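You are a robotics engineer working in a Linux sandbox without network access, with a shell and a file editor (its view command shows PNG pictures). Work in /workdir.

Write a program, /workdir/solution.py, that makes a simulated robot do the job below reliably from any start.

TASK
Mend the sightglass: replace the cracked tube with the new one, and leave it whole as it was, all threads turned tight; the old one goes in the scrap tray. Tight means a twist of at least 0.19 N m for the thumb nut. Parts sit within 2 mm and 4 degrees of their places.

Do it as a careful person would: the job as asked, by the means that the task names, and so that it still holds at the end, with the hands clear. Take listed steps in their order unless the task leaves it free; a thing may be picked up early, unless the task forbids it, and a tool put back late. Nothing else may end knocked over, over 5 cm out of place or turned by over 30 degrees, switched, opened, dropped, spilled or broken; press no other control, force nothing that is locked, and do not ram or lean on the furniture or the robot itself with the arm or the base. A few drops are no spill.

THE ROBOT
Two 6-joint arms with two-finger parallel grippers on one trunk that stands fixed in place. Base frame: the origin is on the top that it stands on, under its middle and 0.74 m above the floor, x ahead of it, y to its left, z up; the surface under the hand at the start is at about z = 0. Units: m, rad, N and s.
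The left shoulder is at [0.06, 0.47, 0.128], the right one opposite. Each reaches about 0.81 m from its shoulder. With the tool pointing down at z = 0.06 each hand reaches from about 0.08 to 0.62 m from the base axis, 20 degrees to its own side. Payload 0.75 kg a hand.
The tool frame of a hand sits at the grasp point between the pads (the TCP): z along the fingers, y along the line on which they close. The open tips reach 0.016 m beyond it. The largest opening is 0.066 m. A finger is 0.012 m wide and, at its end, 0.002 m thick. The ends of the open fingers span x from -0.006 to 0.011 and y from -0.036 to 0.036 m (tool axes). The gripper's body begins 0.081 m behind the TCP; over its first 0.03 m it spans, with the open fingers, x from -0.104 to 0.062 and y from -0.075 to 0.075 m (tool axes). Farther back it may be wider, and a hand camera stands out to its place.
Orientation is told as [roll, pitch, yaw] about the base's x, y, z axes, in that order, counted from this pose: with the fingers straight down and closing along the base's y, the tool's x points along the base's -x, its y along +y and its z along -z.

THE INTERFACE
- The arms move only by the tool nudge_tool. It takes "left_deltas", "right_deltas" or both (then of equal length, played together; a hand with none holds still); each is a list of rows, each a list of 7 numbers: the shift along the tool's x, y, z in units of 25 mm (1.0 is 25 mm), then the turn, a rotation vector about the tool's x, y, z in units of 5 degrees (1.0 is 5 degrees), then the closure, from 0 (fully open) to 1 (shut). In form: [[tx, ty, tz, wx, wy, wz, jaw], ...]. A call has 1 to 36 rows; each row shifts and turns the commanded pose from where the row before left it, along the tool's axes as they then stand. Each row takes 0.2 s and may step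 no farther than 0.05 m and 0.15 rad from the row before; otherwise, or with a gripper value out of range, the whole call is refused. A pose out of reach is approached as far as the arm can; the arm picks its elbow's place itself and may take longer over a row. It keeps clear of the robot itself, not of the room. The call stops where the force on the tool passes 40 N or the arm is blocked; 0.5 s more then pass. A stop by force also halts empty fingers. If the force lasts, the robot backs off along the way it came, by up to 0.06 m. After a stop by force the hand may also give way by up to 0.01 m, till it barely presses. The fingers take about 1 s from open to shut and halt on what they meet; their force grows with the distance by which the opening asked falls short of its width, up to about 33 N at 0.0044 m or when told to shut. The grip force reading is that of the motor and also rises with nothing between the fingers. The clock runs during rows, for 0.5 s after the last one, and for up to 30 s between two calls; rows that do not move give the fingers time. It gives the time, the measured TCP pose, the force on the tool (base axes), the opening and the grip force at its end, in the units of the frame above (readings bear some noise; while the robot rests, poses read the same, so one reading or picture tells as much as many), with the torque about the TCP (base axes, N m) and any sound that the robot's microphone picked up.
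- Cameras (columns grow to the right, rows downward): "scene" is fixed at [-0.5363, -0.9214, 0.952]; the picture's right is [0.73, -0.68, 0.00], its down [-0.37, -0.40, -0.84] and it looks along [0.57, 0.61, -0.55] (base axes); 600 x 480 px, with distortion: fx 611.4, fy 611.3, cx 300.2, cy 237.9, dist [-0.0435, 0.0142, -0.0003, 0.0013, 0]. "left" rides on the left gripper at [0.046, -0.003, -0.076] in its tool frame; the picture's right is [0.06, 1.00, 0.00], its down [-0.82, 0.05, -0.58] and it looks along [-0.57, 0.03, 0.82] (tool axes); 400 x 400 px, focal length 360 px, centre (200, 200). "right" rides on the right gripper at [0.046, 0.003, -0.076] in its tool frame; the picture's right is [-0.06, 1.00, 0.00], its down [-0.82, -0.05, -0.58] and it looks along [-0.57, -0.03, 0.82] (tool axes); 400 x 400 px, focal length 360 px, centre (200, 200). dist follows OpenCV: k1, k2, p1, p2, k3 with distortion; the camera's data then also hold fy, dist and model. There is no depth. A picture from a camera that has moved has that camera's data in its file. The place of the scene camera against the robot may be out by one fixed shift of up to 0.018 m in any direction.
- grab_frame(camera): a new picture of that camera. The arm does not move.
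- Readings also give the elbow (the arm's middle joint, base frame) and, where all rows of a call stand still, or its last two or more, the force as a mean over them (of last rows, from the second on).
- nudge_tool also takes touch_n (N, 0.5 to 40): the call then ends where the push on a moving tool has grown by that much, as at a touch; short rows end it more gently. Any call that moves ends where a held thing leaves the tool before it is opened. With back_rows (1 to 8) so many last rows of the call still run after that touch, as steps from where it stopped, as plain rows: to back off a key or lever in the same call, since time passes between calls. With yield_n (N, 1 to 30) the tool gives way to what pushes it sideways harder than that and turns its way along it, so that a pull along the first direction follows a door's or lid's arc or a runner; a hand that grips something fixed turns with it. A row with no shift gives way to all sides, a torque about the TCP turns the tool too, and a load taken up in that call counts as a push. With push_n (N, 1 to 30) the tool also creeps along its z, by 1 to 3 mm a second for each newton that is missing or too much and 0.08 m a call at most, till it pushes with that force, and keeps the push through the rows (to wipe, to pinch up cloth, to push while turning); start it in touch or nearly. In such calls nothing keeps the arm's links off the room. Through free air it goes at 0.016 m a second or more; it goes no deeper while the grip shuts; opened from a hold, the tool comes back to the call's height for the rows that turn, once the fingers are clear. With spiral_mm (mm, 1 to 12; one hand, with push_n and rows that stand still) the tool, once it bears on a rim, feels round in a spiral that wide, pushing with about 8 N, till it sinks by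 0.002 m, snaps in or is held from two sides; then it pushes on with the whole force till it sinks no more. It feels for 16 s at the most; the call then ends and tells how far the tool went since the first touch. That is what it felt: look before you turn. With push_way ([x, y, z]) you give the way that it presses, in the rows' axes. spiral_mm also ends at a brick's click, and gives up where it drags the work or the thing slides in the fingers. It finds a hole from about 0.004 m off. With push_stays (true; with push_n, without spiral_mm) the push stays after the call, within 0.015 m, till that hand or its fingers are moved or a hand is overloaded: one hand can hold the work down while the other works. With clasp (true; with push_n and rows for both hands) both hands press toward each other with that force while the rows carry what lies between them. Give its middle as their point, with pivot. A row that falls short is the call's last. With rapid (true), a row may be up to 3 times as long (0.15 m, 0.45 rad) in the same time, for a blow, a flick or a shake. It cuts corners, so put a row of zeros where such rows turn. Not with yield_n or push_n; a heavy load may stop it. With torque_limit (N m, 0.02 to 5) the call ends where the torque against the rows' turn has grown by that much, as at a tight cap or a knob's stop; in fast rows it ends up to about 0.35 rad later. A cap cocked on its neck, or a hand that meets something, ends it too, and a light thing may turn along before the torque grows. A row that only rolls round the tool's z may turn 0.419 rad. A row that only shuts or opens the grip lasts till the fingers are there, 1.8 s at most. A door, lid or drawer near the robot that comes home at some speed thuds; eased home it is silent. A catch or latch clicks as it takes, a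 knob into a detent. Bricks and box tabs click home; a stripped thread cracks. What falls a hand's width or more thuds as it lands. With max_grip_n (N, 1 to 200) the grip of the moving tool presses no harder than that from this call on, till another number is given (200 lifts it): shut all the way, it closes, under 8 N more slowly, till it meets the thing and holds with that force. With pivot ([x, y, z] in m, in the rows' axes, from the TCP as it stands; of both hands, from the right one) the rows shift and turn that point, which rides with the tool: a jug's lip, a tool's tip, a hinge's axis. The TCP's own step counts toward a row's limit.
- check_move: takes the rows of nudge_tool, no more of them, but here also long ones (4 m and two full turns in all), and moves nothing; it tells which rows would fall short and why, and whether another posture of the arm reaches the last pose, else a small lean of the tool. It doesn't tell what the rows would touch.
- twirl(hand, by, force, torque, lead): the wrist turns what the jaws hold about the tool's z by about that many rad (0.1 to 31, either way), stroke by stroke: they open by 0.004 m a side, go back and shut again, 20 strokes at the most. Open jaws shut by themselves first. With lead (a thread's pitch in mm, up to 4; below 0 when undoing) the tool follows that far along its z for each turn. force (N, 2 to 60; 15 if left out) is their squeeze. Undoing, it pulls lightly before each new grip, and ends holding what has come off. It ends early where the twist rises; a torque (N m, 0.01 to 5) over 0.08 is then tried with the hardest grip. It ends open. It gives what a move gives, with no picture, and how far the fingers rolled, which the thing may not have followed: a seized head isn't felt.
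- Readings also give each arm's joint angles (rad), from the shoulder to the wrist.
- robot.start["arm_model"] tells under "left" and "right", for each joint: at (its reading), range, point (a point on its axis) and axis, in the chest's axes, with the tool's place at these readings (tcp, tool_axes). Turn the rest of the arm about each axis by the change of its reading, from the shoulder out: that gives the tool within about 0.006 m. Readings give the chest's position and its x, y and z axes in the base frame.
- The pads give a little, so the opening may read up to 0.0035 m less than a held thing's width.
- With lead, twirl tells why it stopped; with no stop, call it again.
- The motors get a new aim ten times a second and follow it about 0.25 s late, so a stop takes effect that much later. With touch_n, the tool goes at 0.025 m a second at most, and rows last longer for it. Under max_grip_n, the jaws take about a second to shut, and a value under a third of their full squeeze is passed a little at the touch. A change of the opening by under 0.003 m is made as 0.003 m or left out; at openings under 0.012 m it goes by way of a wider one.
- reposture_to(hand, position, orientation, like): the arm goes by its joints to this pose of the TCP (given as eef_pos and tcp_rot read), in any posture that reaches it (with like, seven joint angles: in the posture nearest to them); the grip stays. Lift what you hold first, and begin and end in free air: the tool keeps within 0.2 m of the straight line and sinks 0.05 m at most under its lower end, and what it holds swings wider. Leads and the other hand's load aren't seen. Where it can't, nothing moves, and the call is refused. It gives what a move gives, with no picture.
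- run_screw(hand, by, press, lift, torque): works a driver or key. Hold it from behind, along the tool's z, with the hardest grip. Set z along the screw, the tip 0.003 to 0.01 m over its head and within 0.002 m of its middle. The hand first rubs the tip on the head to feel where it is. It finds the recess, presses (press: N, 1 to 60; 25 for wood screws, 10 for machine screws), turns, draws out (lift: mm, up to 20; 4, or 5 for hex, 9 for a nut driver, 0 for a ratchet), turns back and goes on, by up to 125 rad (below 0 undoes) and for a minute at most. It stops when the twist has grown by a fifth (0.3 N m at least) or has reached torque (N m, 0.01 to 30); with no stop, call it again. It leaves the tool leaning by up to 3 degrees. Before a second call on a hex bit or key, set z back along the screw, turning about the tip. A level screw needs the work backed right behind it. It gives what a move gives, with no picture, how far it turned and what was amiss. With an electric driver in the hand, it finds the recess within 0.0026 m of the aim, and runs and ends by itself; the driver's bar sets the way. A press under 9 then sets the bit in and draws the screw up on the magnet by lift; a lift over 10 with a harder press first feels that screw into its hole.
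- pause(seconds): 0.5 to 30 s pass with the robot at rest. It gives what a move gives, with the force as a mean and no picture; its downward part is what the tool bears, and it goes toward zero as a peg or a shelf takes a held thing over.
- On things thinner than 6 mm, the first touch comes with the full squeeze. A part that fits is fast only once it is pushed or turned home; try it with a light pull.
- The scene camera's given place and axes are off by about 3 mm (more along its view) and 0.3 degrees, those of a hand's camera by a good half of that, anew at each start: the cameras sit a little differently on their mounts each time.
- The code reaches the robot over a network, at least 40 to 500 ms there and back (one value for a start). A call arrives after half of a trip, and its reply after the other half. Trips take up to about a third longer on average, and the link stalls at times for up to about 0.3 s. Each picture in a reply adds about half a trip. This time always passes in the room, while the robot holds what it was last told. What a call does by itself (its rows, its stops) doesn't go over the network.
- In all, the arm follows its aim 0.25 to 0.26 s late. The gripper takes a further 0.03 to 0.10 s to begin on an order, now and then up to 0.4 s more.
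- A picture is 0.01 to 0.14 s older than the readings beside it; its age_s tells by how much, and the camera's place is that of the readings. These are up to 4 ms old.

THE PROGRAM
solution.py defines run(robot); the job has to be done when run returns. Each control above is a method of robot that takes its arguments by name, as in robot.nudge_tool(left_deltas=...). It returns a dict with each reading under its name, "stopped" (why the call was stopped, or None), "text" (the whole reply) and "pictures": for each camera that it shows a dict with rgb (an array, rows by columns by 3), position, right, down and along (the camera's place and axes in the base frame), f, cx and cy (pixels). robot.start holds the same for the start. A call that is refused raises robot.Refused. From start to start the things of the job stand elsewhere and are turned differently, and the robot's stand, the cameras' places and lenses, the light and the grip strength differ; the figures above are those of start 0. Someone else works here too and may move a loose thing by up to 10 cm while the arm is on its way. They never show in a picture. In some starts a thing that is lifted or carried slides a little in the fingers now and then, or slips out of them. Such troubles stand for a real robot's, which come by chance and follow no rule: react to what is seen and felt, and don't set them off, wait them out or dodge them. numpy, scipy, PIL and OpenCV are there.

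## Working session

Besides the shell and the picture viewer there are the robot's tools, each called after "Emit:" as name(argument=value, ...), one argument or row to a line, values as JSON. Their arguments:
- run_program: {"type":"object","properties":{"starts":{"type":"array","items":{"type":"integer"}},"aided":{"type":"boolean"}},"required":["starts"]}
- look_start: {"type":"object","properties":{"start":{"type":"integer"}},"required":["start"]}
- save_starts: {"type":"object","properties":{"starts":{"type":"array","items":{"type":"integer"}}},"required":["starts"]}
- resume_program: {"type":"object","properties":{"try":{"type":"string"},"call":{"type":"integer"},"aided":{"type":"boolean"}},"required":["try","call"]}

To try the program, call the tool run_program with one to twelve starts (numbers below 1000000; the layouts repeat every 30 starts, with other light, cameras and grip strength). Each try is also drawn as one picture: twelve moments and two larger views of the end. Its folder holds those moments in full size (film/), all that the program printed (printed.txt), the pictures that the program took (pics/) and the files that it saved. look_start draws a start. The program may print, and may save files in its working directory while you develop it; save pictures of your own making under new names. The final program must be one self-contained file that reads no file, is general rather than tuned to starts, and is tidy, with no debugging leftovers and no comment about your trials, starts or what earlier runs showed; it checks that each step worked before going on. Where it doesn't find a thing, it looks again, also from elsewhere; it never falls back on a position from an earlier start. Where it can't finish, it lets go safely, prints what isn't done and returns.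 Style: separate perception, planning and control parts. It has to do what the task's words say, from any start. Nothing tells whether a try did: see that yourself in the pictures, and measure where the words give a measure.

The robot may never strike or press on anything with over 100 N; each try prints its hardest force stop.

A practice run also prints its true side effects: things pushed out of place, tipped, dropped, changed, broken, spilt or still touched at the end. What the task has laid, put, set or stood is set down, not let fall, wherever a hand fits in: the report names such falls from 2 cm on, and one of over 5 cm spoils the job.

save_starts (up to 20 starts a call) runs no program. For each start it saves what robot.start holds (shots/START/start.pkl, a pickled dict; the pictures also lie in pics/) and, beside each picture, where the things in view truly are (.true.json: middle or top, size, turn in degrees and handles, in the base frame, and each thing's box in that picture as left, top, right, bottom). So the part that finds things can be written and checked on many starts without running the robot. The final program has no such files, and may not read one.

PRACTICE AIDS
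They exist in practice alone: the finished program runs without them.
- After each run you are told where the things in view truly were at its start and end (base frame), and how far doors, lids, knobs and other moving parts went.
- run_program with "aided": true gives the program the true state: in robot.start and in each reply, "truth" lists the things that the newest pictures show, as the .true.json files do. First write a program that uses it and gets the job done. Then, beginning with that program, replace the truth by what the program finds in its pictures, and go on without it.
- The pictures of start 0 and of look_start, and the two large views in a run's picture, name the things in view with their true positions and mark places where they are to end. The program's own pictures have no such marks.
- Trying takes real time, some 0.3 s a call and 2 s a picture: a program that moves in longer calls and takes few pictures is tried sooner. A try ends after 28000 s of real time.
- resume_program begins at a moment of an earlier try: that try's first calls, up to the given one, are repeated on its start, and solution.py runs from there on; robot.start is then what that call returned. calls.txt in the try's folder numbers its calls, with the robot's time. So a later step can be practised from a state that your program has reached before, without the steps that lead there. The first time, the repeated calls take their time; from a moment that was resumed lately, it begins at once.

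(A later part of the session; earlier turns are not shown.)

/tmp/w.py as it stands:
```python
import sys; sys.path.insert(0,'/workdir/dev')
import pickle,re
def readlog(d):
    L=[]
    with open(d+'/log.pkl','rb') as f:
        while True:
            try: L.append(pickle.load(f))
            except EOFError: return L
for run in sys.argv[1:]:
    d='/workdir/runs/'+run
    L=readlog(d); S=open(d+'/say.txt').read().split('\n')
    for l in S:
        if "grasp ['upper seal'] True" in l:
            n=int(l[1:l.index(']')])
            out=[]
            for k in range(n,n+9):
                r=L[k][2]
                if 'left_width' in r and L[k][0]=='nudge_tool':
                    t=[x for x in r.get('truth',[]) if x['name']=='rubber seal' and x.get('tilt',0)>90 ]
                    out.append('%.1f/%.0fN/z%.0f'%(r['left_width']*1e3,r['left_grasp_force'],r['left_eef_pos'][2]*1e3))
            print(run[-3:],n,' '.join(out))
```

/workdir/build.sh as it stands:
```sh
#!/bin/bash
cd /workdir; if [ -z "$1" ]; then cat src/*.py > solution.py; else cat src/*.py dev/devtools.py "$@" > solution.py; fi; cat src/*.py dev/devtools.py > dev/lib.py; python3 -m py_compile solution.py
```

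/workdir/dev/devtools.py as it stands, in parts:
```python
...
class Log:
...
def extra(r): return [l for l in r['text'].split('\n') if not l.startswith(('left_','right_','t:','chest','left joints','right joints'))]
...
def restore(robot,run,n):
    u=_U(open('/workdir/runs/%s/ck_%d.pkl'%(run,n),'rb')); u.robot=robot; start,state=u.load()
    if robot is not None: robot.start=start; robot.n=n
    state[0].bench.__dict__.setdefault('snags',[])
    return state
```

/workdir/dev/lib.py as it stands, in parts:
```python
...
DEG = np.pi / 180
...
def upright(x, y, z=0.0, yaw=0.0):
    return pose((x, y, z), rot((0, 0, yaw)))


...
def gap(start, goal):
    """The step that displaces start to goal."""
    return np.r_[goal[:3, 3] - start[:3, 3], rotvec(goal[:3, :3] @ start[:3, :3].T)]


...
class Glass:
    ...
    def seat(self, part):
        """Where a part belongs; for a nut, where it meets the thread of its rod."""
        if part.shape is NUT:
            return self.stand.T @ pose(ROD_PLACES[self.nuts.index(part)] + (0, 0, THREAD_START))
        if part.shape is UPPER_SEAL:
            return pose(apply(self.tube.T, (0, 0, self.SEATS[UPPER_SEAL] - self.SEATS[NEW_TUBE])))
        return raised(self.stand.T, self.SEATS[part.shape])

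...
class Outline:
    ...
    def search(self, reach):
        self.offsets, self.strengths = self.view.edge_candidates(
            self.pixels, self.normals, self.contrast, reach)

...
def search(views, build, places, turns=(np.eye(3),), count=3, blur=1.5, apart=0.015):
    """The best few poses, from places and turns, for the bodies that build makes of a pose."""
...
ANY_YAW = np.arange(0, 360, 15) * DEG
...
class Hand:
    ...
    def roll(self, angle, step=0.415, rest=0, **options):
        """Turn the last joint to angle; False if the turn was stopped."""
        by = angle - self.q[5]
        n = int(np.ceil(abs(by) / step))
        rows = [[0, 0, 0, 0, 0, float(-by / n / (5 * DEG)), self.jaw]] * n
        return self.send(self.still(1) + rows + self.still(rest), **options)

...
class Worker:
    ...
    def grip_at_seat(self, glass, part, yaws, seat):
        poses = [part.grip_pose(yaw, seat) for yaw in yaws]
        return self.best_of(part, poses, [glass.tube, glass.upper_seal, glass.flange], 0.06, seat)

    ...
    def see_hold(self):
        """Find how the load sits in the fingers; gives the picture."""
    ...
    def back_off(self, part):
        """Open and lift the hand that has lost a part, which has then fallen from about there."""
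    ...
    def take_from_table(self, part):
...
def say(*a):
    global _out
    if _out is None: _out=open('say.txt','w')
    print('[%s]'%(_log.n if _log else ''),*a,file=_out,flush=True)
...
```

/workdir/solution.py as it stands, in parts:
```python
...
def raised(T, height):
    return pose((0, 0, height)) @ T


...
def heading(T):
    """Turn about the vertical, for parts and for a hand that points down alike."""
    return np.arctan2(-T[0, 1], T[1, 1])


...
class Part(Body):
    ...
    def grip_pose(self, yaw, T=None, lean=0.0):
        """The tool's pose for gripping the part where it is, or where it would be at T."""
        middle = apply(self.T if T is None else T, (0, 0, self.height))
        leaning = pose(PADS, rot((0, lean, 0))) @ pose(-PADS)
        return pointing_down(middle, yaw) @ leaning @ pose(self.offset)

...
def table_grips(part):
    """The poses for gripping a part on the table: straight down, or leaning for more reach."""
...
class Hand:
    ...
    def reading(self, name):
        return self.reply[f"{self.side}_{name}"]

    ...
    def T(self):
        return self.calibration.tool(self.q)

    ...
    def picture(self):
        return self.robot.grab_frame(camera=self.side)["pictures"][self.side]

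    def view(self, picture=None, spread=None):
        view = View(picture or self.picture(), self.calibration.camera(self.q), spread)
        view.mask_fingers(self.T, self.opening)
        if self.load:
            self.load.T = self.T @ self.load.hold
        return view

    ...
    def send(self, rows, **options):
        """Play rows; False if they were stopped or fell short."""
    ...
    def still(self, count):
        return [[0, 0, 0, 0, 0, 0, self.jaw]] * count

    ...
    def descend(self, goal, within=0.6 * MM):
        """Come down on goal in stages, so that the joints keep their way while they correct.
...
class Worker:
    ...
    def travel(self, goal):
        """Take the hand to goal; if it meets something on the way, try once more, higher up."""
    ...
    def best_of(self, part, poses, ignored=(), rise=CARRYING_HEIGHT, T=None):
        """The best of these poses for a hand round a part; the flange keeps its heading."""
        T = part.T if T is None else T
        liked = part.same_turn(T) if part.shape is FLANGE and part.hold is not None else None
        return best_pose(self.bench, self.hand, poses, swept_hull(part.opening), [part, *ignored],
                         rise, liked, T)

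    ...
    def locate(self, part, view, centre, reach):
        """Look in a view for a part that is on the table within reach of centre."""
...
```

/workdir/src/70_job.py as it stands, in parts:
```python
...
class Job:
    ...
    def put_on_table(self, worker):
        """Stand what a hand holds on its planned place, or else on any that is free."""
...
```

```bash
cd /workdir && cat > dev/cen.sh <<'E'
for d in /workdir/runs/$1_start*; do echo ${d##*_}; grep -E "CENTRE|FAILED|NOTE (dropped|seated)|press_seal" $d/say.txt | grep -vE "CENTRE.*(nut|flange)" | sed 's/CENTRE //; s/centre_tube/c/; s/sees_seated/S/; s/new tube/T/; s/upper seal/U/; s/TRUE.*foot//; s/^\[[0-9]*\]//; s/ 0\.[0-9]*\/[0-9]* handz [0-9.]*//; s/  */ /g' | cut -c1-100; done
E
bash dev/cen.sh 091
```

```text
start209
 c T [-0.06 -0.56 61.78] Fz-2 0.061 tilt 0
 S T [-0.08 -0.58 62.02] Fz-6 0.061 tilt 0
 S U [ 0.06 0.02 129.07] Fz-6 0.129 tilt 180
start300
 c T [ 0.18 -0.31 61.5 ] Fz2 0.061 tilt 0
 S T [ 0.07 -0.27 61.96] Fz-7 0.061 tilt 0
 S U [ 0.83 0. 129.1 ] Fz-6 0.129 tilt 180
start315
 c T [ 0.19 0.41 61.97] Fz0 0.061 tilt 0
 S T [ 0.58 0.7 61.89] Fz-6 0.061 tilt 0
 S U [ 1.13 0.7 128.86] Fz-6 0.129 tilt 180
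start325
 c T [-0.99 -1.37 63.15] Fz-4 0.062 tilt 0
 c T [ 1.36 -0.52 65.88] Fz-0 0.065 tilt 0
 c T [-0.35 0.45 64.75] Fz4 0.063 tilt 1
 S T [-0.67 1.03 61.85] Fz-6 0.061 tilt 0
 S U [ -0.24 1.48 129.15] Fz-6 0.129 tilt 180
start328
 c T [-0.41 -0.19 61.71] Fz-2 0.061 tilt 0
 S T [-0.11 -0.03 62.14] Fz-6 0.061 tilt 0
 S U [ 0.19 0.19 129.17] Fz-5 0.129 tilt 180
start340
 c T [ 0.62 -0.99 62.29] Fz7 0.061 tilt 0
 c T [ 0.5 -0.53 63.38] Fz-2 0.062 tilt 0
 c T [-0.68 0.65 63.24] Fz1 0.062 tilt 0
 c T [-0.64 -0.45 63.85] Fz-2 0.063 tilt 0
 c T [-0.32 1.81 63.05] Fz-7 0.062 tilt 0
 c T [-0.02 -0.5 64.23] Fz3 0.063 tilt 0
 S T [-0.15 -0.31 61.94] Fz-6 0.061 tilt 0
 NOTE dropped U [ -4.36 95.73 102.53] [([0.17, 0.06, 0.064], 0), ([-0.024, 0.172, 0.006], 0)]
 FAILED Unfinished('the U could not be taken') take_from_table:1655 < fetch:2006 < transfer:2020 < f
```

```bash
cd /workdir && python3 /tmp/w.py 091_start340 090_start340 091_start325; grep -A14 "===== put_seal_on" runs/091_start340/say.txt | grep -v " fit " | cut -c1-200; cat > /tmp/w2.py <<'E'
import pickle,sys,re
import numpy as np
for run in ('091_start340','086_start343','086_start348'):
    d='/workdir/runs/'+run; L=[]
    with open(d+'/log.pkl','rb') as f:
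        while True:
            try: L.append(pickle.load(f))
            except EOFError: break
    for k,(n,a,r) in enumerate(L):
        if 'left the tool' in r.get('text',''):
            print(run,k,r['stopped'],re.search(r'row \d+',r['text']).group(0),'of',len(a['left_deltas']),r['left_eef_pos'],[x for x in r['text'].split('\n') if 'sound' in x or 'hear' in x])
            for j in (k-4,k-3):
                print('  ',j,[{q:t[q] for q in t if q in('centre','tilt','turn','foot_top_z','size')} for t in L[j][2].get('truth',[]) if t['name']=='rubber seal'])
E
python3 /tmp/w2.py; cat dev/slip.py | head -40
```

```text
340 277 6.8/33N/z151 6.8/33N/z154 6.8/33N/z156 6.8/33N/z162 6.8/33N/z80 6.8/33N/z67
340 462 6.8/33N/z22 6.0/33N/z37 0.0/24N/z124 22.0/0N/z124 22.0/0N/z142 65.4/0N/z249
340 257 7.0/33N/z150 7.0/33N/z152 6.8/33N/z154 6.8/33N/z160 6.8/33N/z80 6.8/33N/z66
340 405 6.8/32N/z23 6.8/33N/z36 6.8/34N/z183 6.8/33N/z176 6.8/33N/z168 6.8/33N/z164
325 263 6.8/33N/z150 6.8/32N/z151 6.8/33N/z157 6.8/33N/z162 6.8/33N/z78 6.8/32N/z66
325 407 5.8/33N/z23 5.8/33N/z37 5.8/34N/z177 5.8/33N/z171 5.8/33N/z167 5.8/33N/z165
[451] ===== put_seal_on
[455] locate ['upper seal'] True t719 p [-66.42 160.19 112.34] yaw-0  w65.6 Fz5 Tz-0.02 TRUE [-0.065, 0.142] foot 0.0 tilt 180
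[461] descend  True t729 p [-65.89 161.05  22.95] yaw0 miss [ 0.25 -0.29 -0.28 -0.14  0.12  0.1 ] w22.4 Fz2 Tz-0.01 
[462] grasp ['upper seal'] True t731 p [-65.98 162.16  22.19] yaw0  w6.8 Fz2 Tz0.03 TRUE [-0.065, 0.143] foot 0.0 tilt 179
[466] NOTE dropped upper seal [ -4.36  95.73 102.53] [([0.17, 0.06, 0.064], 0), ([-0.024, 0.172, 0.006], 0)]
[474] NOTE on glass False [-4.36 95.73  0.  ] tilt 0.0
091_start340 466 stopped in row 8 (left hand): the held thing left the tool; the commanded pose is now the measured one row 8 of 25 [0.0026, 0.1097, 0.1241] []
   462 [{'centre': [0.17, 0.06, 0.064], 'size': [0.05, 0.05, 0.011], 'tilt': 0, 'foot_top_z': [0.058, 0.069]}, {'centre': [-0.065, 0.143, 0.006], 'size': [0.05, 0.05, 0.011], 'tilt': 179, 'foot_top_z': [0.0, 0.012]}]
   463 [{'centre': [0.17, 0.06, 0.064], 'size': [0.05, 0.05, 0.011], 'tilt': 0, 'foot_top_z': [0.058, 0.069]}, {'centre': [-0.065, 0.144, 0.021], 'size': [0.05, 0.05, 0.011], 'tilt': 178, 'foot_top_z': [0.014, 0.028]}]
086_start343 394 stopped in row 17 (left hand): the held thing left the tool; the commanded pose is now the measured one row 17 of 29 [0.0748, 0.1478, 0.1577] []
   390 [{'centre': [-0.108, 0.297, 0.006], 'size': [0.05, 0.05, 0.011], 'tilt': 179, 'foot_top_z': [0.0, 0.012]}]
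   391 [{'centre': [-0.108, 0.297, 0.021], 'size': [0.05, 0.05, 0.011], 'tilt': 179, 'foot_top_z': [0.015, 0.028]}]
086_start348 369 stopped in row 14 (left hand): the held thing left the tool; the commanded pose is now the measured one row 14 of 36 [-0.1119, 0.25, 0.251] ['heard: thud']
   365 [{'centre': [-0.116, 0.331, 0.006], 'size': [0.05, 0.05, 0.011], 'tilt': 179, 'foot_top_z': [0.0, 0.012]}]
   366 [{'centre': [-0.115, 0.332, 0.022], 'size': [0.05, 0.05, 0.011], 'tilt': 178, 'foot_top_z': [0.015, 0.028]}]

# ---- dev: let the load fall during the first travel after it was taken
SLIPS=[]
_send2=Hand.send
def _slip_send(self,rows,**o):
    import inspect
    if self.load and SLIPS and self.load.name==SLIPS[0][0] and any(f.function=='travel' for f in inspect.stack()[:4]):
        k=SLIPS.pop(0)[1]
        if k is not None:
            w=1-(self.opening+0.006)/JAW_TRAVEL; k=min(k,len(rows)-3)
            rows=rows[:k]+[[*r[:6],w] for r in rows[k:k+3]]+[[0,0,0,0,0,0,1.0]]*2
            say('making it slip at',self.T[:3,3]*1e3)
            try: _send2(self,rows,**o)
            except Dropped: pass
            self.lead=self.felt_lead(); self.load=None; raise Dropped
    return _send2(self,rows,**o)
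Hand.send=_slip_send
```

```bash
cd /workdir && grep -l "max_grip_n" dev/*.py runs/*/solution.py 2>/dev/null | head -5; sed -n '/^def checkpoint/,$p' dev/devtools.py | head -24; grep "===== put_seal_on" runs/091_start*/say.txt
cat > /tmp/e.py <<'E'
def run(robot):
    global _log
    robot=_log=Log(robot,None)
    job,k0=restore(robot,'091_start328',CK)
    left,glass=job.left,job.glass; hand=left.hand; seal=glass.upper_seal
    seal.height,seal.offset,seal.opening,seal.width=0.0195,(-0.003,0,0),0.064,0.048
    grip=left.best_of(seal,table_grips(seal)); hand.jaw=0.0
    left.travel(raised(grip,0.09)); left.locate(seal,hand.view(),seal.T[:3,3],0.1)
    grip=seal.grip_pose(heading(grip)); hand.grip(0.064); hand.descend(grip)
    ims=[]
    for f in (1,2,4,8,16,33):
        w=hand.grip(0,max_grip_n=f); hand.send(hand.still(8))
        p=hand.picture(); ims.append(np.asarray(p['rgb']))
        say('GRIP',f,'w %.1f %.1f'%(w*1e3,hand.opening*1e3),'F',hand.reading('grasp_force'),[(t['centre'],t['size'],t['tilt']) for t in _log.truth if t['name']=='rubber seal' and t['centre'][2]<.03],extra(hand.reply))
        hand.grip(0.064)
    cv2.imwrite('squash.png',np.vstack([np.hstack(ims[:3]),np.hstack(ims[3:])])[::1,:,::-1])
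E
CK=$(grep "===== put_seal_on" runs/091_start328/say.txt | sed 's/\[\([0-9]*\)\].*/\1/'); echo "CK=$CK" >> /tmp/e.py; echo $CK; ./build.sh dev/trace.py /tmp/e.py
```

```text
dev/exp4.py
runs/012_start2/solution.py
runs/013_start2/solution.py
runs/014_start2/solution.py
def checkpoint(robot,state,tag=''):
    _P(open('ck_%d.pkl'%robot.n,'wb')).dump((robot.start,state)); say('CHECKPOINT',robot.n,tag)
def restore(robot,run,n):
    u=_U(open('/workdir/runs/%s/ck_%d.pkl'%(run,n),'rb')); u.robot=robot; start,state=u.load()
    if robot is not None: robot.start=start; robot.n=n
    state[0].bench.__dict__.setdefault('snags',[])
    return state
runs/091_start209/say.txt:[360] ===== put_seal_on
runs/091_start300/say.txt:[361] ===== put_seal_on
runs/091_start315/say.txt:[397] ===== put_seal_on
runs/091_start325/say.txt:[395] ===== put_seal_on
runs/091_start328/say.txt:[392] ===== put_seal_on
runs/091_start340/say.txt:[451] ===== put_seal_on
392
```

```bash
cd /workdir && grep -n -B3 -A6 "max_grip_n" dev/exp4.py | cut -c1-170 | head -40; cat runs/01[234]_start2/say.txt runs/01[234]_start2/printed.txt 2>/dev/null | grep -i -E "seal|grip" | head -10 | cut -c1-200
```

```text
25-    orbit(h,S[:3,3],((-0.6,.25,.035),(-1.6,.22,.03),(-2.4,.24,.05),(0.3,.2,.04),(-1.05,.18,0.02)))
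26-    G=at(*S[:2,3],0.148,-1.05)
27-    h.move(raised(G,0.03),rest=2); h.settle(raised(G,0.03)); h.move(G,step=0.005,rest=3); h.settle(G); relax(h); h.picture(); show(h,'down',G)
28:    h.grip(0,max_grip_n=2); h.send(still(h,3)); show(h,'grip',G); h.picture()
29-    for z in (0.004,0.008,0.015,0.03,0.05):
30-        h.move(raised(G,z),step=0.002,rest=2); show(h,'lift',G); h.picture(); say(truths(robot,['seal','cracked']))
31-    Q=at(0.26,0.26,0.148-0.129,-1.57)
32-    h.move(at_height(h.T,0.21)); h.move(at_height(Q,0.21)); lower(h,Q); h.picture(); h.grip(0.066); h.move(raised(h.T,0.03),step=0.01); h.picture(); say(truths(robot,[
33-    h.move(at_height(h.T,0.22))
34-    orbit(h,S[:3,3],((-0.6,.22,.035),(-2.1,.2,.03)))
35-    G=at(*S[:2,3],0.132,-2.09)
36-    h.move(raised(G,0.04),rest=2); h.settle(raised(G,0.04)); h.move(G,step=0.005,rest=3); h.settle(G); relax(h); h.picture(); show(h,'down',G)
37:    h.grip(0,max_grip_n=12); h.send(still(h,3)); show(h,'grip',G); h.picture()
38-    for z in (0.004,0.008,0.015,0.03,0.05):
39-        h.move(raised(G,z),step=0.002,rest=2); show(h,'lift',G); h.picture(); say(truths(robot,['seal','cracked']))
40-REPLAY=('012_start2',224)
[180] grip t 374.3 p [160.78 107.27 172.16] yaw -60.6 tilt 0.4 miss [ 0.61 -0.35  0.16  0.37 -0.01 -0.42] w 0.0483 g 32.7 F [-2.2, 6.1, -0.4] T [-0.2, -0.16, -0.01]  
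[183] rubber seal [0.17, 0.11, 0.134] y-90.0 t180; top flange [0.169, 0.11, 0.153] y-90.0 t0; cracked tube [0.17, 0.11, 0.099] y-90.0 t0
[185] rubber seal [0.17, 0.11, 0.134] y-90.0 t180; top flange [0.17, 0.111, 0.161] y-90.0 t0; cracked tube [0.17, 0.11, 0.099] y-90.0 t0
[187] rubber seal [0.17, 0.11, 0.134] y-90.0 t180; top flange [0.171, 0.112, 0.182] y-90.0 t1; cracked tube [0.17, 0.11, 0.099] y-90.0 t0
[189] rubber seal [0.17, 0.11, 0.134] y-90.0 t180; top flange [0.169, 0.11, 0.223] y-90.0 t1; cracked tube [0.17, 0.11, 0.099] y-90.0 t0
[226] grip t 444.5 p [160.35 107.88 148.62] yaw -60.2 tilt 0.2 miss [ 0.19  0.26  0.62  0.13 -0.15 -0.03] w 0.0497 g 9.5 F [0.7, -2.0, 0.4] T [-0.08, 0.09, 0.01]  
[229] rubber seal [0.169, 0.109, 0.064] y-90.0 t1; rubber seal [0.169, 0.11, 0.137] y-90.0 t180; cracked tube [0.169, 0.11, 0.1] y-90.0 t1
[231] rubber seal [0.171, 0.108, 0.068] y-90.0 t1; rubber seal [0.17, 0.109, 0.142] y-90.0 t180; cracked tube [0.17, 0.109, 0.104] y-90.0 t1
[233] rubber seal [0.172, 0.109, 0.074] y-90.0 t2; rubber seal [0.171, 0.109, 0.147] y-90.0 t179; cracked tube [0.171, 0.109, 0.11] y-90.0 t1
[235] rubber seal [0.17, 0.11, 0.064] y-93.0 t0; rubber seal [0.17, 0.11, 0.162] y-90.0 t179; cracked tube [0.171, 0.11, 0.125] y-90.0 t1
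```

Emit:
resume_program(
  try="091_start328",
  call=392,
  aided=true,
)

```text
start 328: the program ran to its end; ended at 689 s after 38 calls; force stops 1, the hardest at 55 N; side effects: none; picture: runs/092_start328/film.png
truly, at the start (base frame, m): new tube middle [0.183, 0.305, 0.038], turned -12.0 degrees; top flange middle [0.17, 0.11, 0.152], turned -90.0 degrees; thumb nut middle [0.214, 0.11, 0.164], turned -90.0 degrees; thumb nut middle [0.148, 0.148, 0.164], turned -90.0 degrees; thumb nut middle [0.148, 0.072, 0.164], turned -90.0 degrees; cracked tube middle [0.17, 0.11, 0.099], turned -90.0 degrees; scrap tray top [0.252, -0.155, 0.004], turned -124.0 degrees; leaflet middle [0.463, 0.228, 0.133], turned -92.0 degrees; scrap tray middle [0.252, -0.155, 0.02], turned -124.0 degrees
truly, at the end (base frame, m): rubber seal middle [0.17, 0.109, 0.064], turned -89.0 degrees; new tube middle [0.17, 0.11, 0.099], turned -27.0 degrees; rubber seal middle [0.267, 0.33, 0.006], turned 1.0 degrees; top flange middle [0.005, 0.23, 0.017], turned -105.0 degrees; thumb nut middle [-0.094, 0.29, 0.018], turned -61.0 degrees; thumb nut middle [-0.104, 0.189, 0.018], turned -37.0 degrees; thumb nut middle [0.288, 0.42, 0.018], turned 58.0 degrees; cracked tube middle [0.186, -0.054, 0.038], turned -91.0 degrees; scrap tray top [0.252, -0.155, 0.004], turned -124.0 degrees; leaflet middle [0.463, 0.228, 0.133], turned -92.0 degrees; can bell middle [-0.1, 0.09, 0.015], turned -77.0 degrees; scrap tray middle [0.252, -0.155, 0.02], turned -124.0 degrees
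```

```bash
cd /workdir && grep -E "GRIP|descend" runs/092_start328/say.txt | cut -c1-220
```

```text
[406] descend  True t649 p [269.19 332.57  18.06] yaw75 miss [-1.08 -0.16 -1.38  0.17  0.24  0.11] w65.8 Fz4 Tz0.00 
[409] GRIP 1 w 38.5 38.7 F 1.6 [([0.275, 0.33, 0.006], [0.05, 0.05, 0.011], 180)] []
[413] GRIP 2 w 25.6 25.6 F 3.0 [([0.275, 0.33, 0.006], [0.05, 0.05, 0.011], 180)] []
[417] GRIP 4 w 24.3 24.3 F 4.7 [([0.264, 0.332, 0.006], [0.05, 0.05, 0.011], 180)] ['stops so far: 1, the hardest at 55 N']
[421] GRIP 8 w 23.1 23.1 F 7.8 [([0.264, 0.333, 0.006], [0.05, 0.05, 0.011], 180)] ['stops so far: 1, the hardest at 55 N']
[425] GRIP 16 w 22.3 22.3 F 13.4 [([0.264, 0.333, 0.006], [0.05, 0.05, 0.011], 179)] ['stops so far: 1, the hardest at 55 N']
[429] GRIP 33 w 21.6 21.6 F 32.7 [([0.264, 0.333, 0.006], [0.05, 0.05, 0.011], 178)] ['stops so far: 1, the hardest at 55 N']
```

View /workdir/runs/092_start328/squash.png

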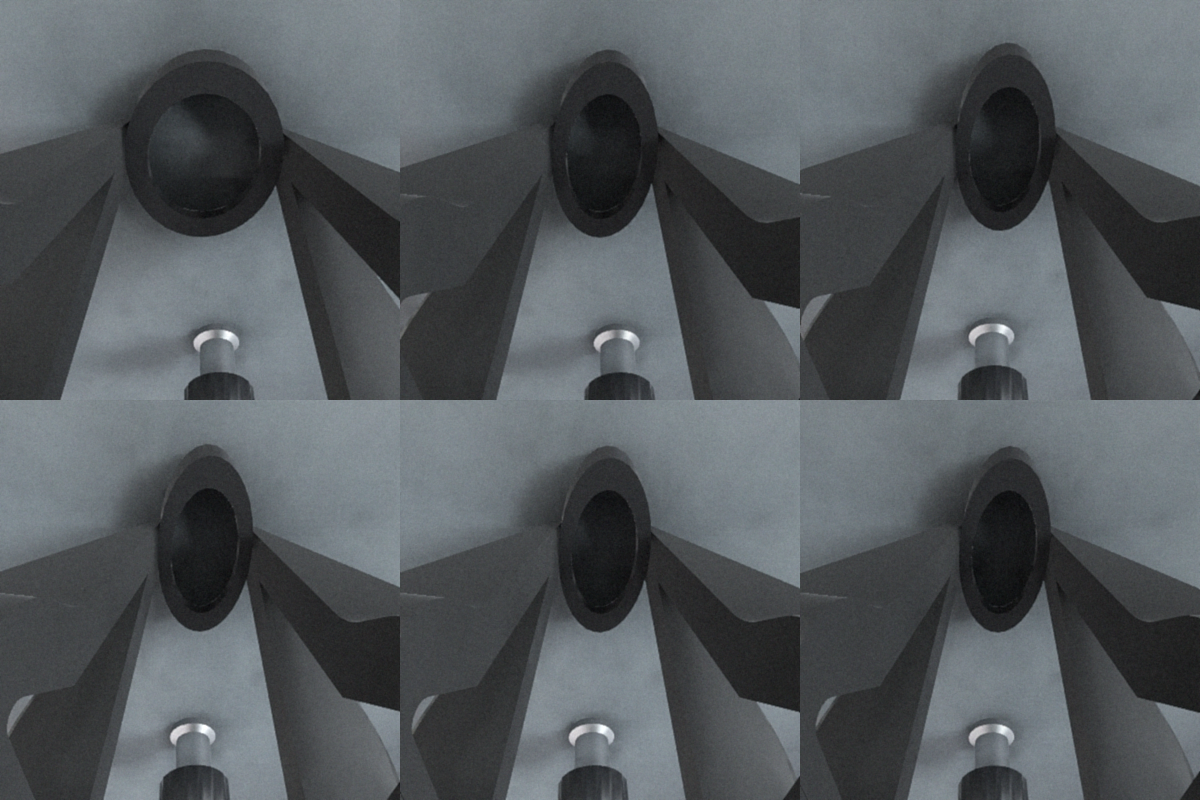

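```bash
cd /workdir && cat > dev/carry.py <<'E'
def carry_test(robot,run,ck,cycles,trips,conds):
    global _log,SAVE
    SAVE=False
    robot=_log=Log(robot,None)
    job,k0=restore(robot,run,ck)
    left,glass=job.left,job.glass; hand=left.hand; seal=glass.upper_seal
    spot=upright(*seal.T[:2,3]); rng=np.random.default_rng(1)
    for c in range(cycles):
        height,force=conds[c%len(conds)]
        seal.height=height
        try:
            hand.grip(0.066,max_grip_n=force)
            left.take_from_table(seal); w=[hand.opening]; yaw=heading(hand.T)
            for k in range(trips):
                for goal in (raised(left.grip_at_seat(glass,seal,ANY_YAW,glass.seat(seal)),0.05),raised(seal.grip_pose(yaw,spot),0.075)):
                    left.travel(goal); w.append(hand.opening)
            h0=seal.hold; left.see_hold()
            say('CARRY',c,height,force,np.array(w)*1e3,'slid',gap(h0,seal.hold)*np.r_[[1e3]*3,[1/DEG]*3])
            job.spots[seal]=spot; job.put_on_table(left)
            hand.roll(np.clip(hand.q[5]+rng.uniform(-.8,.8),-2,2))
        except Dropped:
            say('CARRY',c,height,force,np.array(w)*1e3,'DROP',hand.T[:3,3]*1e3)
            left.back_off(seal)
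            t=[t for t in _log.truth if t['name']=='rubber seal' and t['centre'][2]<.03]
            say('CARRY landed',[(x['centre'],x['tilt']) for x in t])
            if not t or t[0]['tilt']<170: return
            seal.T=upright(*t[0]['centre'][:2])
E
echo "def run(robot): carry_test(robot,'091_start328',392,16,3,[(0.023,200)])" > /tmp/e.py; ./build.sh dev/trace.py dev/carry.py /tmp/e.py
```

```text
(no output)
```

Emit:
resume_program(
  try="091_start328",
  call=392,
  aided=true,
)

```text
start 328: the program ran to its end; ended at 1789 s after 836 calls; force stops 0; side effects: none; picture: runs/093_start328/film.png
truly, at the start (base frame, m): new tube middle [0.183, 0.305, 0.038], turned -12.0 degrees; top flange middle [0.17, 0.11, 0.152], turned -90.0 degrees; thumb nut middle [0.214, 0.11, 0.164], turned -90.0 degrees; thumb nut middle [0.148, 0.148, 0.164], turned -90.0 degrees; thumb nut middle [0.148, 0.072, 0.164], turned -90.0 degrees; cracked tube middle [0.17, 0.11, 0.099], turned -90.0 degrees; scrap tray top [0.252, -0.155, 0.004], turned -124.0 degrees; leaflet middle [0.463, 0.228, 0.133], turned -92.0 degrees; scrap tray middle [0.252, -0.155, 0.02], turned -124.0 degrees
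truly, at the end (base frame, m): rubber seal middle [0.17, 0.109, 0.064], turned -89.0 degrees; new tube middle [0.17, 0.11, 0.099], turned -27.0 degrees; rubber seal middle [0.275, 0.329, 0.006], turned 8.0 degrees; top flange middle [0.005, 0.23, 0.017], turned -105.0 degrees; thumb nut middle [-0.094, 0.29, 0.018], turned -61.0 degrees; thumb nut middle [-0.104, 0.189, 0.018], turned -37.0 degrees; thumb nut middle [0.288, 0.42, 0.018], turned 58.0 degrees; cracked tube middle [0.186, -0.054, 0.038], turned -91.0 degrees; scrap tray top [0.252, -0.155, 0.004], turned -124.0 degrees; leaflet middle [0.463, 0.228, 0.133], turned -92.0 degrees; can bell middle [-0.1, 0.09, 0.015], turned -77.0 degrees; scrap tray middle [0.252, -0.155, 0.02], turned -124.0 degrees
```

```bash
cd /workdir && grep -E "CARRY" runs/093_start328/say.txt | sed 's/CARRY//; s/  */ /g' | cut -c1-150
```

```text
[425] 0 0.023 200 [6.9 6.9 6.9 6.9 6.9 6.9 6.9] slid [-0.42 0.25 -1.05 0.47 -0.19 -0. ]
[473] 1 0.023 200 [6.9 6.9 6.9 6.9 6.9 6.9 6.9] slid [ 0.42 0.24 -1.29 0.5 -0.23 0. ]
[527] 2 0.023 200 [5.8 5.8 5.7 5.7 5.8 5.8 5.8] slid [-0.27 0.45 -1. 0.65 -0.17 -0. ]
[580] 3 0.023 200 [6.9 6.9 6.9 6.9 6.9 6.9 6.9] slid [ 0.69 0.25 -1.09 0.47 -0.22 0. ]
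[631] 4 0.023 200 [5.8 5.7 5.7 5.7 5.7 5.7 5.7] slid [ 0.35 0.46 -1.38 0.63 -0.46 -0. ]
[684] 5 0.023 200 [6.9 6.9 6.9 6.9 6.9 6.9 6.9] slid [ 0.48 0.26 -1.12 0.48 -0.2 -0. ]
[741] 6 0.023 200 [6.9 6.9 6.9 6.9 6.9 6.9 6.9] slid [ 0.3 0.28 -0.79 0.41 -0.22 -0. ]
[793] 7 0.023 200 [6.9 6.9 6.9 6.9 6.9 6.9 6.9] slid [ 0.34 0.25 -1.04 0.5 -0.17 -0. ]
[842] 8 0.023 200 [6.1 6.1 6.1 6.1 6.1 6.1 6.1] slid [-0.26 0.33 -0.93 0.6 -0.15 0. ]
[897] 9 0.023 200 [6.5 6.5 6.5 6.5 6.5 6.5 6.5] slid [ 0.06 0.21 -1.16 0.59 0.08 -0. ]
[951] 10 0.023 200 [6.5 6.5 6.5 6.5 6.5 6.5 6.5] slid [ 0.5 0.26 -1.14 0.46 -0.23 0. ]
[1002] 11 0.023 200 [6.7 6.7 6.7 6.7 6.7 6.7 6.7] slid [-0.31 0.29 -0.97 0.42 -0.17 -0. ]
[1056] 12 0.023 200 [6.7 6.7 6.7 6.7 6.7 6.7 6.7] slid [-0.05 0.3 -0.84 0.45 -0.17 0. ]
[1108] 13 0.023 200 [6.5 6.5 6.5 6.5 6.3 6.5 6.3] slid [ 0.47 0.27 -1. 0.52 -0.27 -0. ]
[1159] 14 0.023 200 [6.7 6.7 6.7 6.7 6.7 6.7 6.7] slid [-0.42 0.29 -1.1 0.38 -0.2 0. ]
[1209] 15 0.023 200 [6.3 6.1 6.1 6.1 6.1 6.1 6. ] slid [-0.15 0.33 -0.97 0.48 -0.19 0. ]
```

```bash
cd /workdir && cat > /tmp/w3.py <<'E'
import pickle,re
for run,k0 in (('091_start340',474),('086_start343',402)):
    d='/workdir/runs/'+run; L=[]
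    with open(d+'/log.pkl','rb') as f:
        while True:
            try: L.append(pickle.load(f))
            except EOFError: break
    print(run,[(k,round(r['left_width']*1e3,1),r['left_grasp_force']) for k,(n,a,r) in enumerate(L) if k>k0 and n=='nudge_tool' and a['left_deltas'][-1][6]==1.0])
E
python3 /tmp/w3.py; sed -n '/NOTE on glass/,$p' runs/091_start340/say.txt | grep -E "locate|descend|b:0.[5-9]" | head -9 | cut -c1-170; python3 - <<'E'
import pickle,numpy as np
with open('/workdir/runs/091_start340/log.pkl','rb') as f: s=pickle.load(f)[2]
print(np.round(s['arm_model']['left']['range'],2).tolist())
E
sed -n '/^def pointing_down/,/^$/p;/^def heading/,/^$/p;/^def tilt/,/^$/p' src/10_geometry.py
```

```text
091_start340 [(489, 1.8, 33.6), (506, 2.0, 32.8), (523, 2.2, 33.0), (537, 2.2, 32.6), (554, 1.8, 32.9), (568, 1.2, 33.0), (581, 2.0, 32.8), (598, 2.0, 33.1)]
086_start343 [(421, 1.9, 32.8), (435, 1.6, 33.1), (452, 0.8, 33.4), (465, 0.5, 33.2), (477, 0.8, 32.8), (489, 0.5, 32.2), (506, 2.4, 33.2), (518, 2.4, 33.0)]
[478]   fit find_on_table b:0.73/92 body[ 0.45  0.32 -0.47  0.   -0.   -0.  ]
[478] locate ['upper seal'] True t751 p [ 33.43 161.36 223.42] yaw-120  w65.4 Fz-1 Tz0.02 TRUE [-0.024, 0.172] foot 0.0 tilt 0
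[482]   fit find_on_table b:0.68/148 body[-0.67  0.58 -0.04  0.04  0.02 -0.  ]
[482] locate ['upper seal'] True t756 p [-42.81 157.23 114.46] yaw135  w65.4 Fz4 Tz-0.03 TRUE [-0.024, 0.172] foot 0.0 tilt 0
[488] descend  True t767 p [-45.96 158.11  21.85] yaw135 miss [ 0.15  0.36 -1.1   0.02 -0.08  0.03] w22.0 Fz4 Tz0.04 
[495]   fit find_on_table b:0.68/135 body[-0.07  1.45  0.05  0.05  0.01  0.  ]
[495] locate ['upper seal'] True t774 p [-46.22 159.01 110.49] yaw135  w66.0 Fz-2 Tz-0.07 TRUE [-0.023, 0.174] foot 0.0 tilt 0
[505] descend  True t791 p [-42.7  160.04  22.81] yaw135 miss [ 1.48  0.84 -0.23 -0.14 -0.16 -0.09] w22.4 Fz4 Tz-0.03 
[512]   fit find_on_table b:0.67/129 body[-0.73  1.58 -1.17  0.04 -0.01 -0.  ]
[[-3.05, 3.05], [-1.82, 1.22], [0.0, 0.0], [0.03, 3.11], [-3.05, 3.05], [-1.83, 2.2], [-3.05, 3.05]]
def pointing_down(position, yaw):
    return pose(position, rot((0, 0, yaw)) @ FINGERS_DOWN)

def heading(T):
    """Turn about the vertical, for parts and for a hand that points down alike."""
    return np.arctan2(-T[0, 1], T[1, 1])

def tilt(T):
    return np.arccos(min(1.0, abs(T[2, 2])))
```

```bash
cd /workdir && wc -l src/*.py && diff -r src dev/src_v3 | head -150
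```

```text
  201 src/10_geometry.py
  211 src/20_parts.py
  258 src/30_perception.py
  222 src/35_finding.py
  173 src/40_planning.py
  376 src/50_arm.py
  450 src/60_skills.py
  277 src/70_job.py
 2168 total
diff -r src/60_skills.py dev/src_v3/60_skills.py
93c93
<         expected, bodies = view.T, list(dict.fromkeys([*glass.bodies(), *loose]))
---
>         expected, bodies = view.T, glass.bodies()
331,344d330
< 
<     def centre_tube(self, glass):
<         """Lift the seated tube a little and lower it again, till it is on the axis of the glass."""
<         hand, tube = self.hand, self.hand.load
<         hand.relax()
<         height = hand.T[2, 3] + 1.5 * MM
<         for _ in range(8):
<             self.sight(glass, [tube])
<             miss = gap(tube.T, glass.stand.T)[:3] * (1, 1, 0)
<             if np.linalg.norm(miss) < 0.7 * MM:
<                 return
<             goal = tube.held_pose(heading(hand.T), pose(miss) @ hand.T @ tube.hold)
<             hand.move(at_height(goal, height + 2.5 * MM), rest=2)
<             hand.descend(at_height(goal, height), within=0.4 * MM)
diff -r src/70_job.py dev/src_v3/70_job.py
167,168d166
<             if part.shape is NEW_TUBE:
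<                 left.centre_tube(glass)
```

```bash
cd /workdir && cat src/70_job.py
```

```text
# --------------------------------------------------------------------------------------
# The job
# --------------------------------------------------------------------------------------

class Job:
    """The left hand takes the glass apart and rebuilds it; the right one scraps the old tube."""

    # Looks at the glass: turn of the hand, its height, and how far back it stands.
    NEAR_LOOKS = [(0.6, 0.29, 0.05), (1.4, 0.25, 0.035), (0.6, 0.22, 0.02), (-0.3, 0.27, 0.045),
                  (-1.2, 0.24, 0.03), (0.0, 0.215, 0.015), (1.0, 0.27, 0.06), (-0.7, 0.25, 0.05)]
    FAR_LOOKS = [(0.0, 0.28, 0.14), (0.5, 0.24, 0.12), (-0.5, 0.24, 0.12), (0.0, 0.2, 0.11),
                 (0.9, 0.24, 0.11), (0.25, 0.26, 0.19), (-0.25, 0.22, 0.18), (-0.9, 0.24, 0.11)]

    def __init__(self, robot):
        self.robot = robot
        hands = Hand(robot, "left"), Hand(robot, "right")
        self.bench = Bench(hands)
        self.left, self.right = (Worker(hand, self.bench) for hand in hands)
        self.glass = self.old_tube = self.new_tube = self.tray = None
        self.spots = {}

    def steps(self):
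        return [self.find_glass, self.survey_bench, self.take_nuts_off, self.take_flange_off,
                self.take_seal_off, self.take_tube_out, self.put_tube_in, self.put_seal_on,
                self.put_flange_on, self.put_nuts_on, self.tighten_nuts, self.scrap_tube]

    # ---- finding things

    def scene(self):
        """A view from the fixed camera, brought into line with the glass once that is known."""
        view = View(self.robot.grab_frame(camera="scene")["pictures"]["scene"],
                    spread=spread(0.012, 0.3 * DEG))
        if self.glass:
            expected, bodies = view.T, self.glass.bodies()
            align_roughly(view, bodies, view, 25)
            fit([view], bodies, 2.0, {view: expected})
        view.spread = None
        return view

    def overviews(self, bearings=(-125, -70, -15), radius=0.13):
        """Views of the table from high above the left arm's base."""
        hand = self.left.hand
        for bearing in np.array(bearings) * DEG:
            place = hand.chain.points[0] * (1, 1, 0) + radius * direction(bearing) + (0, 0, 0.31)
            self.left.travel(pointing_down(place, bearing))
            yield hand.view()

    def first_views(self):
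        yield self.scene()
        self.left.withdraw()
        yield self.scene()
        yield from self.overviews((-70, -100, -45), 0.22)

    def find_glass(self):
        for worker in (self.left, self.right):
            worker.hand.find_mount(self.robot.start["pictures"][worker.hand.side])
        if self.right.hand.T[1, 3] > -0.35:
            self.right.withdraw()
        calibration = self.left.hand.calibration
        for view in self.first_views():
            for guess in glass_guesses(view):
                if self.left.calibrate(guess, OLD_TUBE, self.NEAR_LOOKS, 6):
                    calibration.anchor = calibration.stand()
                    self.glass = Glass(calibration.anchor)
                    self.old_tube = self.glass.tube
                    self.bench.things += self.glass.bodies()
                    return
                calibration.restart(guess)
        raise Unfinished("the sight glass is not to be found")

    def survey_bench(self):
        bench, left = self.bench, self.left
        scenes, views = [self.scene()], list(self.overviews())
        scenes.append(self.scene())
        for find in (find_leaflet, find_tray):
            found = find([scenes[-1], *views], bench.things)
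            found = found or find([self.scene(), *self.overviews((-40, -90), 0.2)], bench.things)
            bench.things += [found] if found else []
        bell = find_bell([*views, *scenes], bench.things)
        bench.things += [bell] if bell else []
        self.tray = next((thing for thing in bench.things if thing.shape is TRAY), None)
        middle = np.array([0.15, 0.25, 0])
        self.new_tube = tube = Part("new tube", NEW_TUBE, pose(middle))
        places = bench.free_places(tube, middle, (0.3, 0.35), 0.003)
        tube.T = (surest(find_on_table(views, NEW_TUBE, places, bench.things), 0.4) or tube).T
        left.seek(tube)
        bench.things.append(tube)
        bench.bare_within = bare_table(scenes + views, bench.things, self.glass.stand.T[:3, 3])
        self.plan_parking()

    # ---- moving parts

    def free_spot(self, hand, part):
        """A place on the table for a part; the right hand has to reach the old tube there."""
        stand = self.glass.stand
        if part is self.old_tube:
            taker, near = self.right.hand, (self.tray or stand).T[:3, 3]
        else:
            taker, near = hand, hand.chain.points[0] + 0.25 * direction(hand.bearing(stand.T))
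        return parking_spot(self.bench, hand, taker, part, near)

    def plan_parking(self):
        """Choose places for the parts that come off, the most demanding first."""
        glass, things = self.glass, self.bench.things
        for part in (glass.tube, glass.flange, glass.upper_seal, *glass.nuts):
            self.spots[part] = self.free_spot(self.left.hand, part)
            things.append(Body(part.shape, self.spots[part]))
        del things[-len(self.spots):]

    def fetch(self, worker, part):
        glass = self.glass
        if part not in glass.seated:
            worker.take_from_table(part)
        elif part.shape is NUT and np.linalg.norm(gap(part.T, glass.home(part))[:3]) < 3 * MM:
            worker.unscrew(glass, part)
        elif part.shape is FLANGE:
            worker.take_from_glass(glass, part, glass.rod_yaws, 0.021)
        elif part.shape in (UPPER_SEAL, NUT):
            worker.take_from_glass(glass, part, ANY_YAW, 0.01)
        else:
            worker.take_tube_out(glass, part)

    def transfer(self, worker, part, put):
        """Fetch a part and put it somewhere; begin again if it slips away or is held aslant."""
        for _ in range(6):
            try:
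                self.fetch(worker, part)
                if part is self.old_tube or tilt(part.hold) < 10 * DEG:
                    return put()
                self.put_on_table(worker)
            except Dropped:
                worker.back_off(part)
                if worker is self.right and self.sees_tube_in_tray():
                    return
                if worker is self.right or not worker.sees_on_glass(self.glass, part):
                    worker.seek(part)
        raise Unfinished(f"the {part.name} keeps slipping from the fingers")

    def put_on_table(self, worker):
        """Stand what a hand holds on its planned place, or else on any that is free."""
        bench, part = self.bench, worker.hand.load
        spot = self.spots.pop(part, None)
        for _ in range(12):
            if spot is None or bench.clearance(apply(spot, part.shape.hull()), part) < 0.012:
                spot = self.free_spot(worker.hand, part)
            with suppress(Unreachable):
                if worker.set_down(worker.hover(spot)[0]):
                    return
            bench.rule_out(spot)
            spot = None
        raise Unfinished(f"the {part.name} cannot be put down")

    def park(self, part):
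        """Take a part out of the glass and stand it on the table."""
        self.transfer(self.left, part, lambda: self.put_on_table(self.left))

    def fit_in(self, part, yaws=ANY_YAW):
        """Put a part where it belongs in the glass; if it does not sit there, take it out again."""
        glass, left = self.glass, self.left

        def put():
            if part.shape is NUT:
                return left.screw_on(glass)
            left.insert(glass, yaws)
            if part.shape is NEW_TUBE:
                left.centre_tube(glass)
            left.release()

        for _ in range(3):
            self.transfer(left, part, put)
            glass.add(part)
            if part.shape is UPPER_SEAL and part.T[2, 3] > glass.home(part)[2, 3] + 2.5 * MM:
                left.press_seal_home(glass)
            if left.sees_seated(glass, part):
                return
        raise Unfinished(f"the {part.name} does not sit right")

    # ---- the steps

    def take_nuts_off(self):
        for nut in self.glass.nuts:
            self.park(nut)

    def take_flange_off(self):
        self.park(self.glass.flange)

    def take_seal_off(self):
        self.park(self.glass.upper_seal)

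    def take_tube_out(self):
        self.park(self.old_tube)

    def put_tube_in(self):
        self.glass.tube = self.new_tube
        self.fit_in(self.new_tube, self.glass.rod_yaws)

    def put_seal_on(self):
        self.fit_in(self.glass.upper_seal)

    def put_flange_on(self):
        self.fit_in(self.glass.flange, self.glass.rod_yaws)

    def put_nuts_on(self):
        for nut in self.glass.nuts:
            self.fit_in(nut)

    def tighten_nuts(self):
        glass, left = self.glass, self.left
        for _ in range(10):
            if all([left.tighten(glass, nut, 120 * DEG) for nut in glass.nuts]):
                left.withdraw()
                return
        raise Unfinished("the thumb nuts do not come tight")

    def sees_tube_in_tray(self):
        """Find the tray anew with the right hand's camera; True if the cracked tube is in it."""
        bench = self.bench
        centre = self.tray.T[:3, 3] if self.tray else self.old_tube.T[:3, 3] - (0, 0.15, 0)
        bench.things = bench.without(self.tray)
        for view, _ in self.right.roam(centre, 0.26, 0.15):
            self.tray = find_tray([view], bench.things)
            if self.tray:
                bench.things.append(self.tray)
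                return holds_amber(view, self.tray)
        raise Unfinished("the scrap tray is not to be found")

    def put_in_tray(self):
        """Put the held tube into the tray, or beside it if the tray is no longer where it was."""
        right, tube = self.right, self.old_tube
        goal, view = right.hover(raised(self.tray.T, TRAY_FLOOR), [self.tray])
        tray = Body(TRAY, self.tray.T, spread((4 * MM, 4 * MM, MM), (0, 0, 2 * DEG)))
        view.mask(tube)
        fit([view], [tray], 8.0)
        if tray.support > 0.4 and right.set_down(goal):
            return
        self.put_on_table(right)

    def scrap_tube(self):
        glass, right, tube = self.glass, self.right, self.old_tube
        if not right.calibrate(glass.stand.T, NEW_TUBE, self.FAR_LOOKS, 4):
            raise Unfinished("the right hand does not find the sight glass")
        right.hand.calibration.anchor = glass.stand.T
        for _ in range(4):
            if self.sees_tube_in_tray():
                right.withdraw()
                return
            self.transfer(right, tube, self.put_in_tray)
        raise Unfinished("the cracked tube is not in the scrap tray")

    # ---- giving up

    def let_go(self):
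        """Stand what the hands still hold on the table, and take the hands away."""
        for worker in (self.left, self.right):
            hand = worker.hand
            with suppress(Unfinished, Dropped, self.robot.Refused):
                if hand.load:
                    self.put_on_table(worker)
                elif hand.jaw == 1:
                    hand.grip(JAW_TRAVEL / 2)
                worker.withdraw()


def run(robot):
    job = Job(robot)
    steps = job.steps()
    try:
        while steps:
            steps[0]()
            steps.pop(0)
        print("The sight glass is mended and the cracked tube is in the scrap tray.")
    except (Unfinished, robot.Refused) as reason:
        print(f"Stopped: {reason}.")
        print("Not done:", ", ".join(step.__name__.replace("_", " ") for step in steps))
        job.let_go()
```

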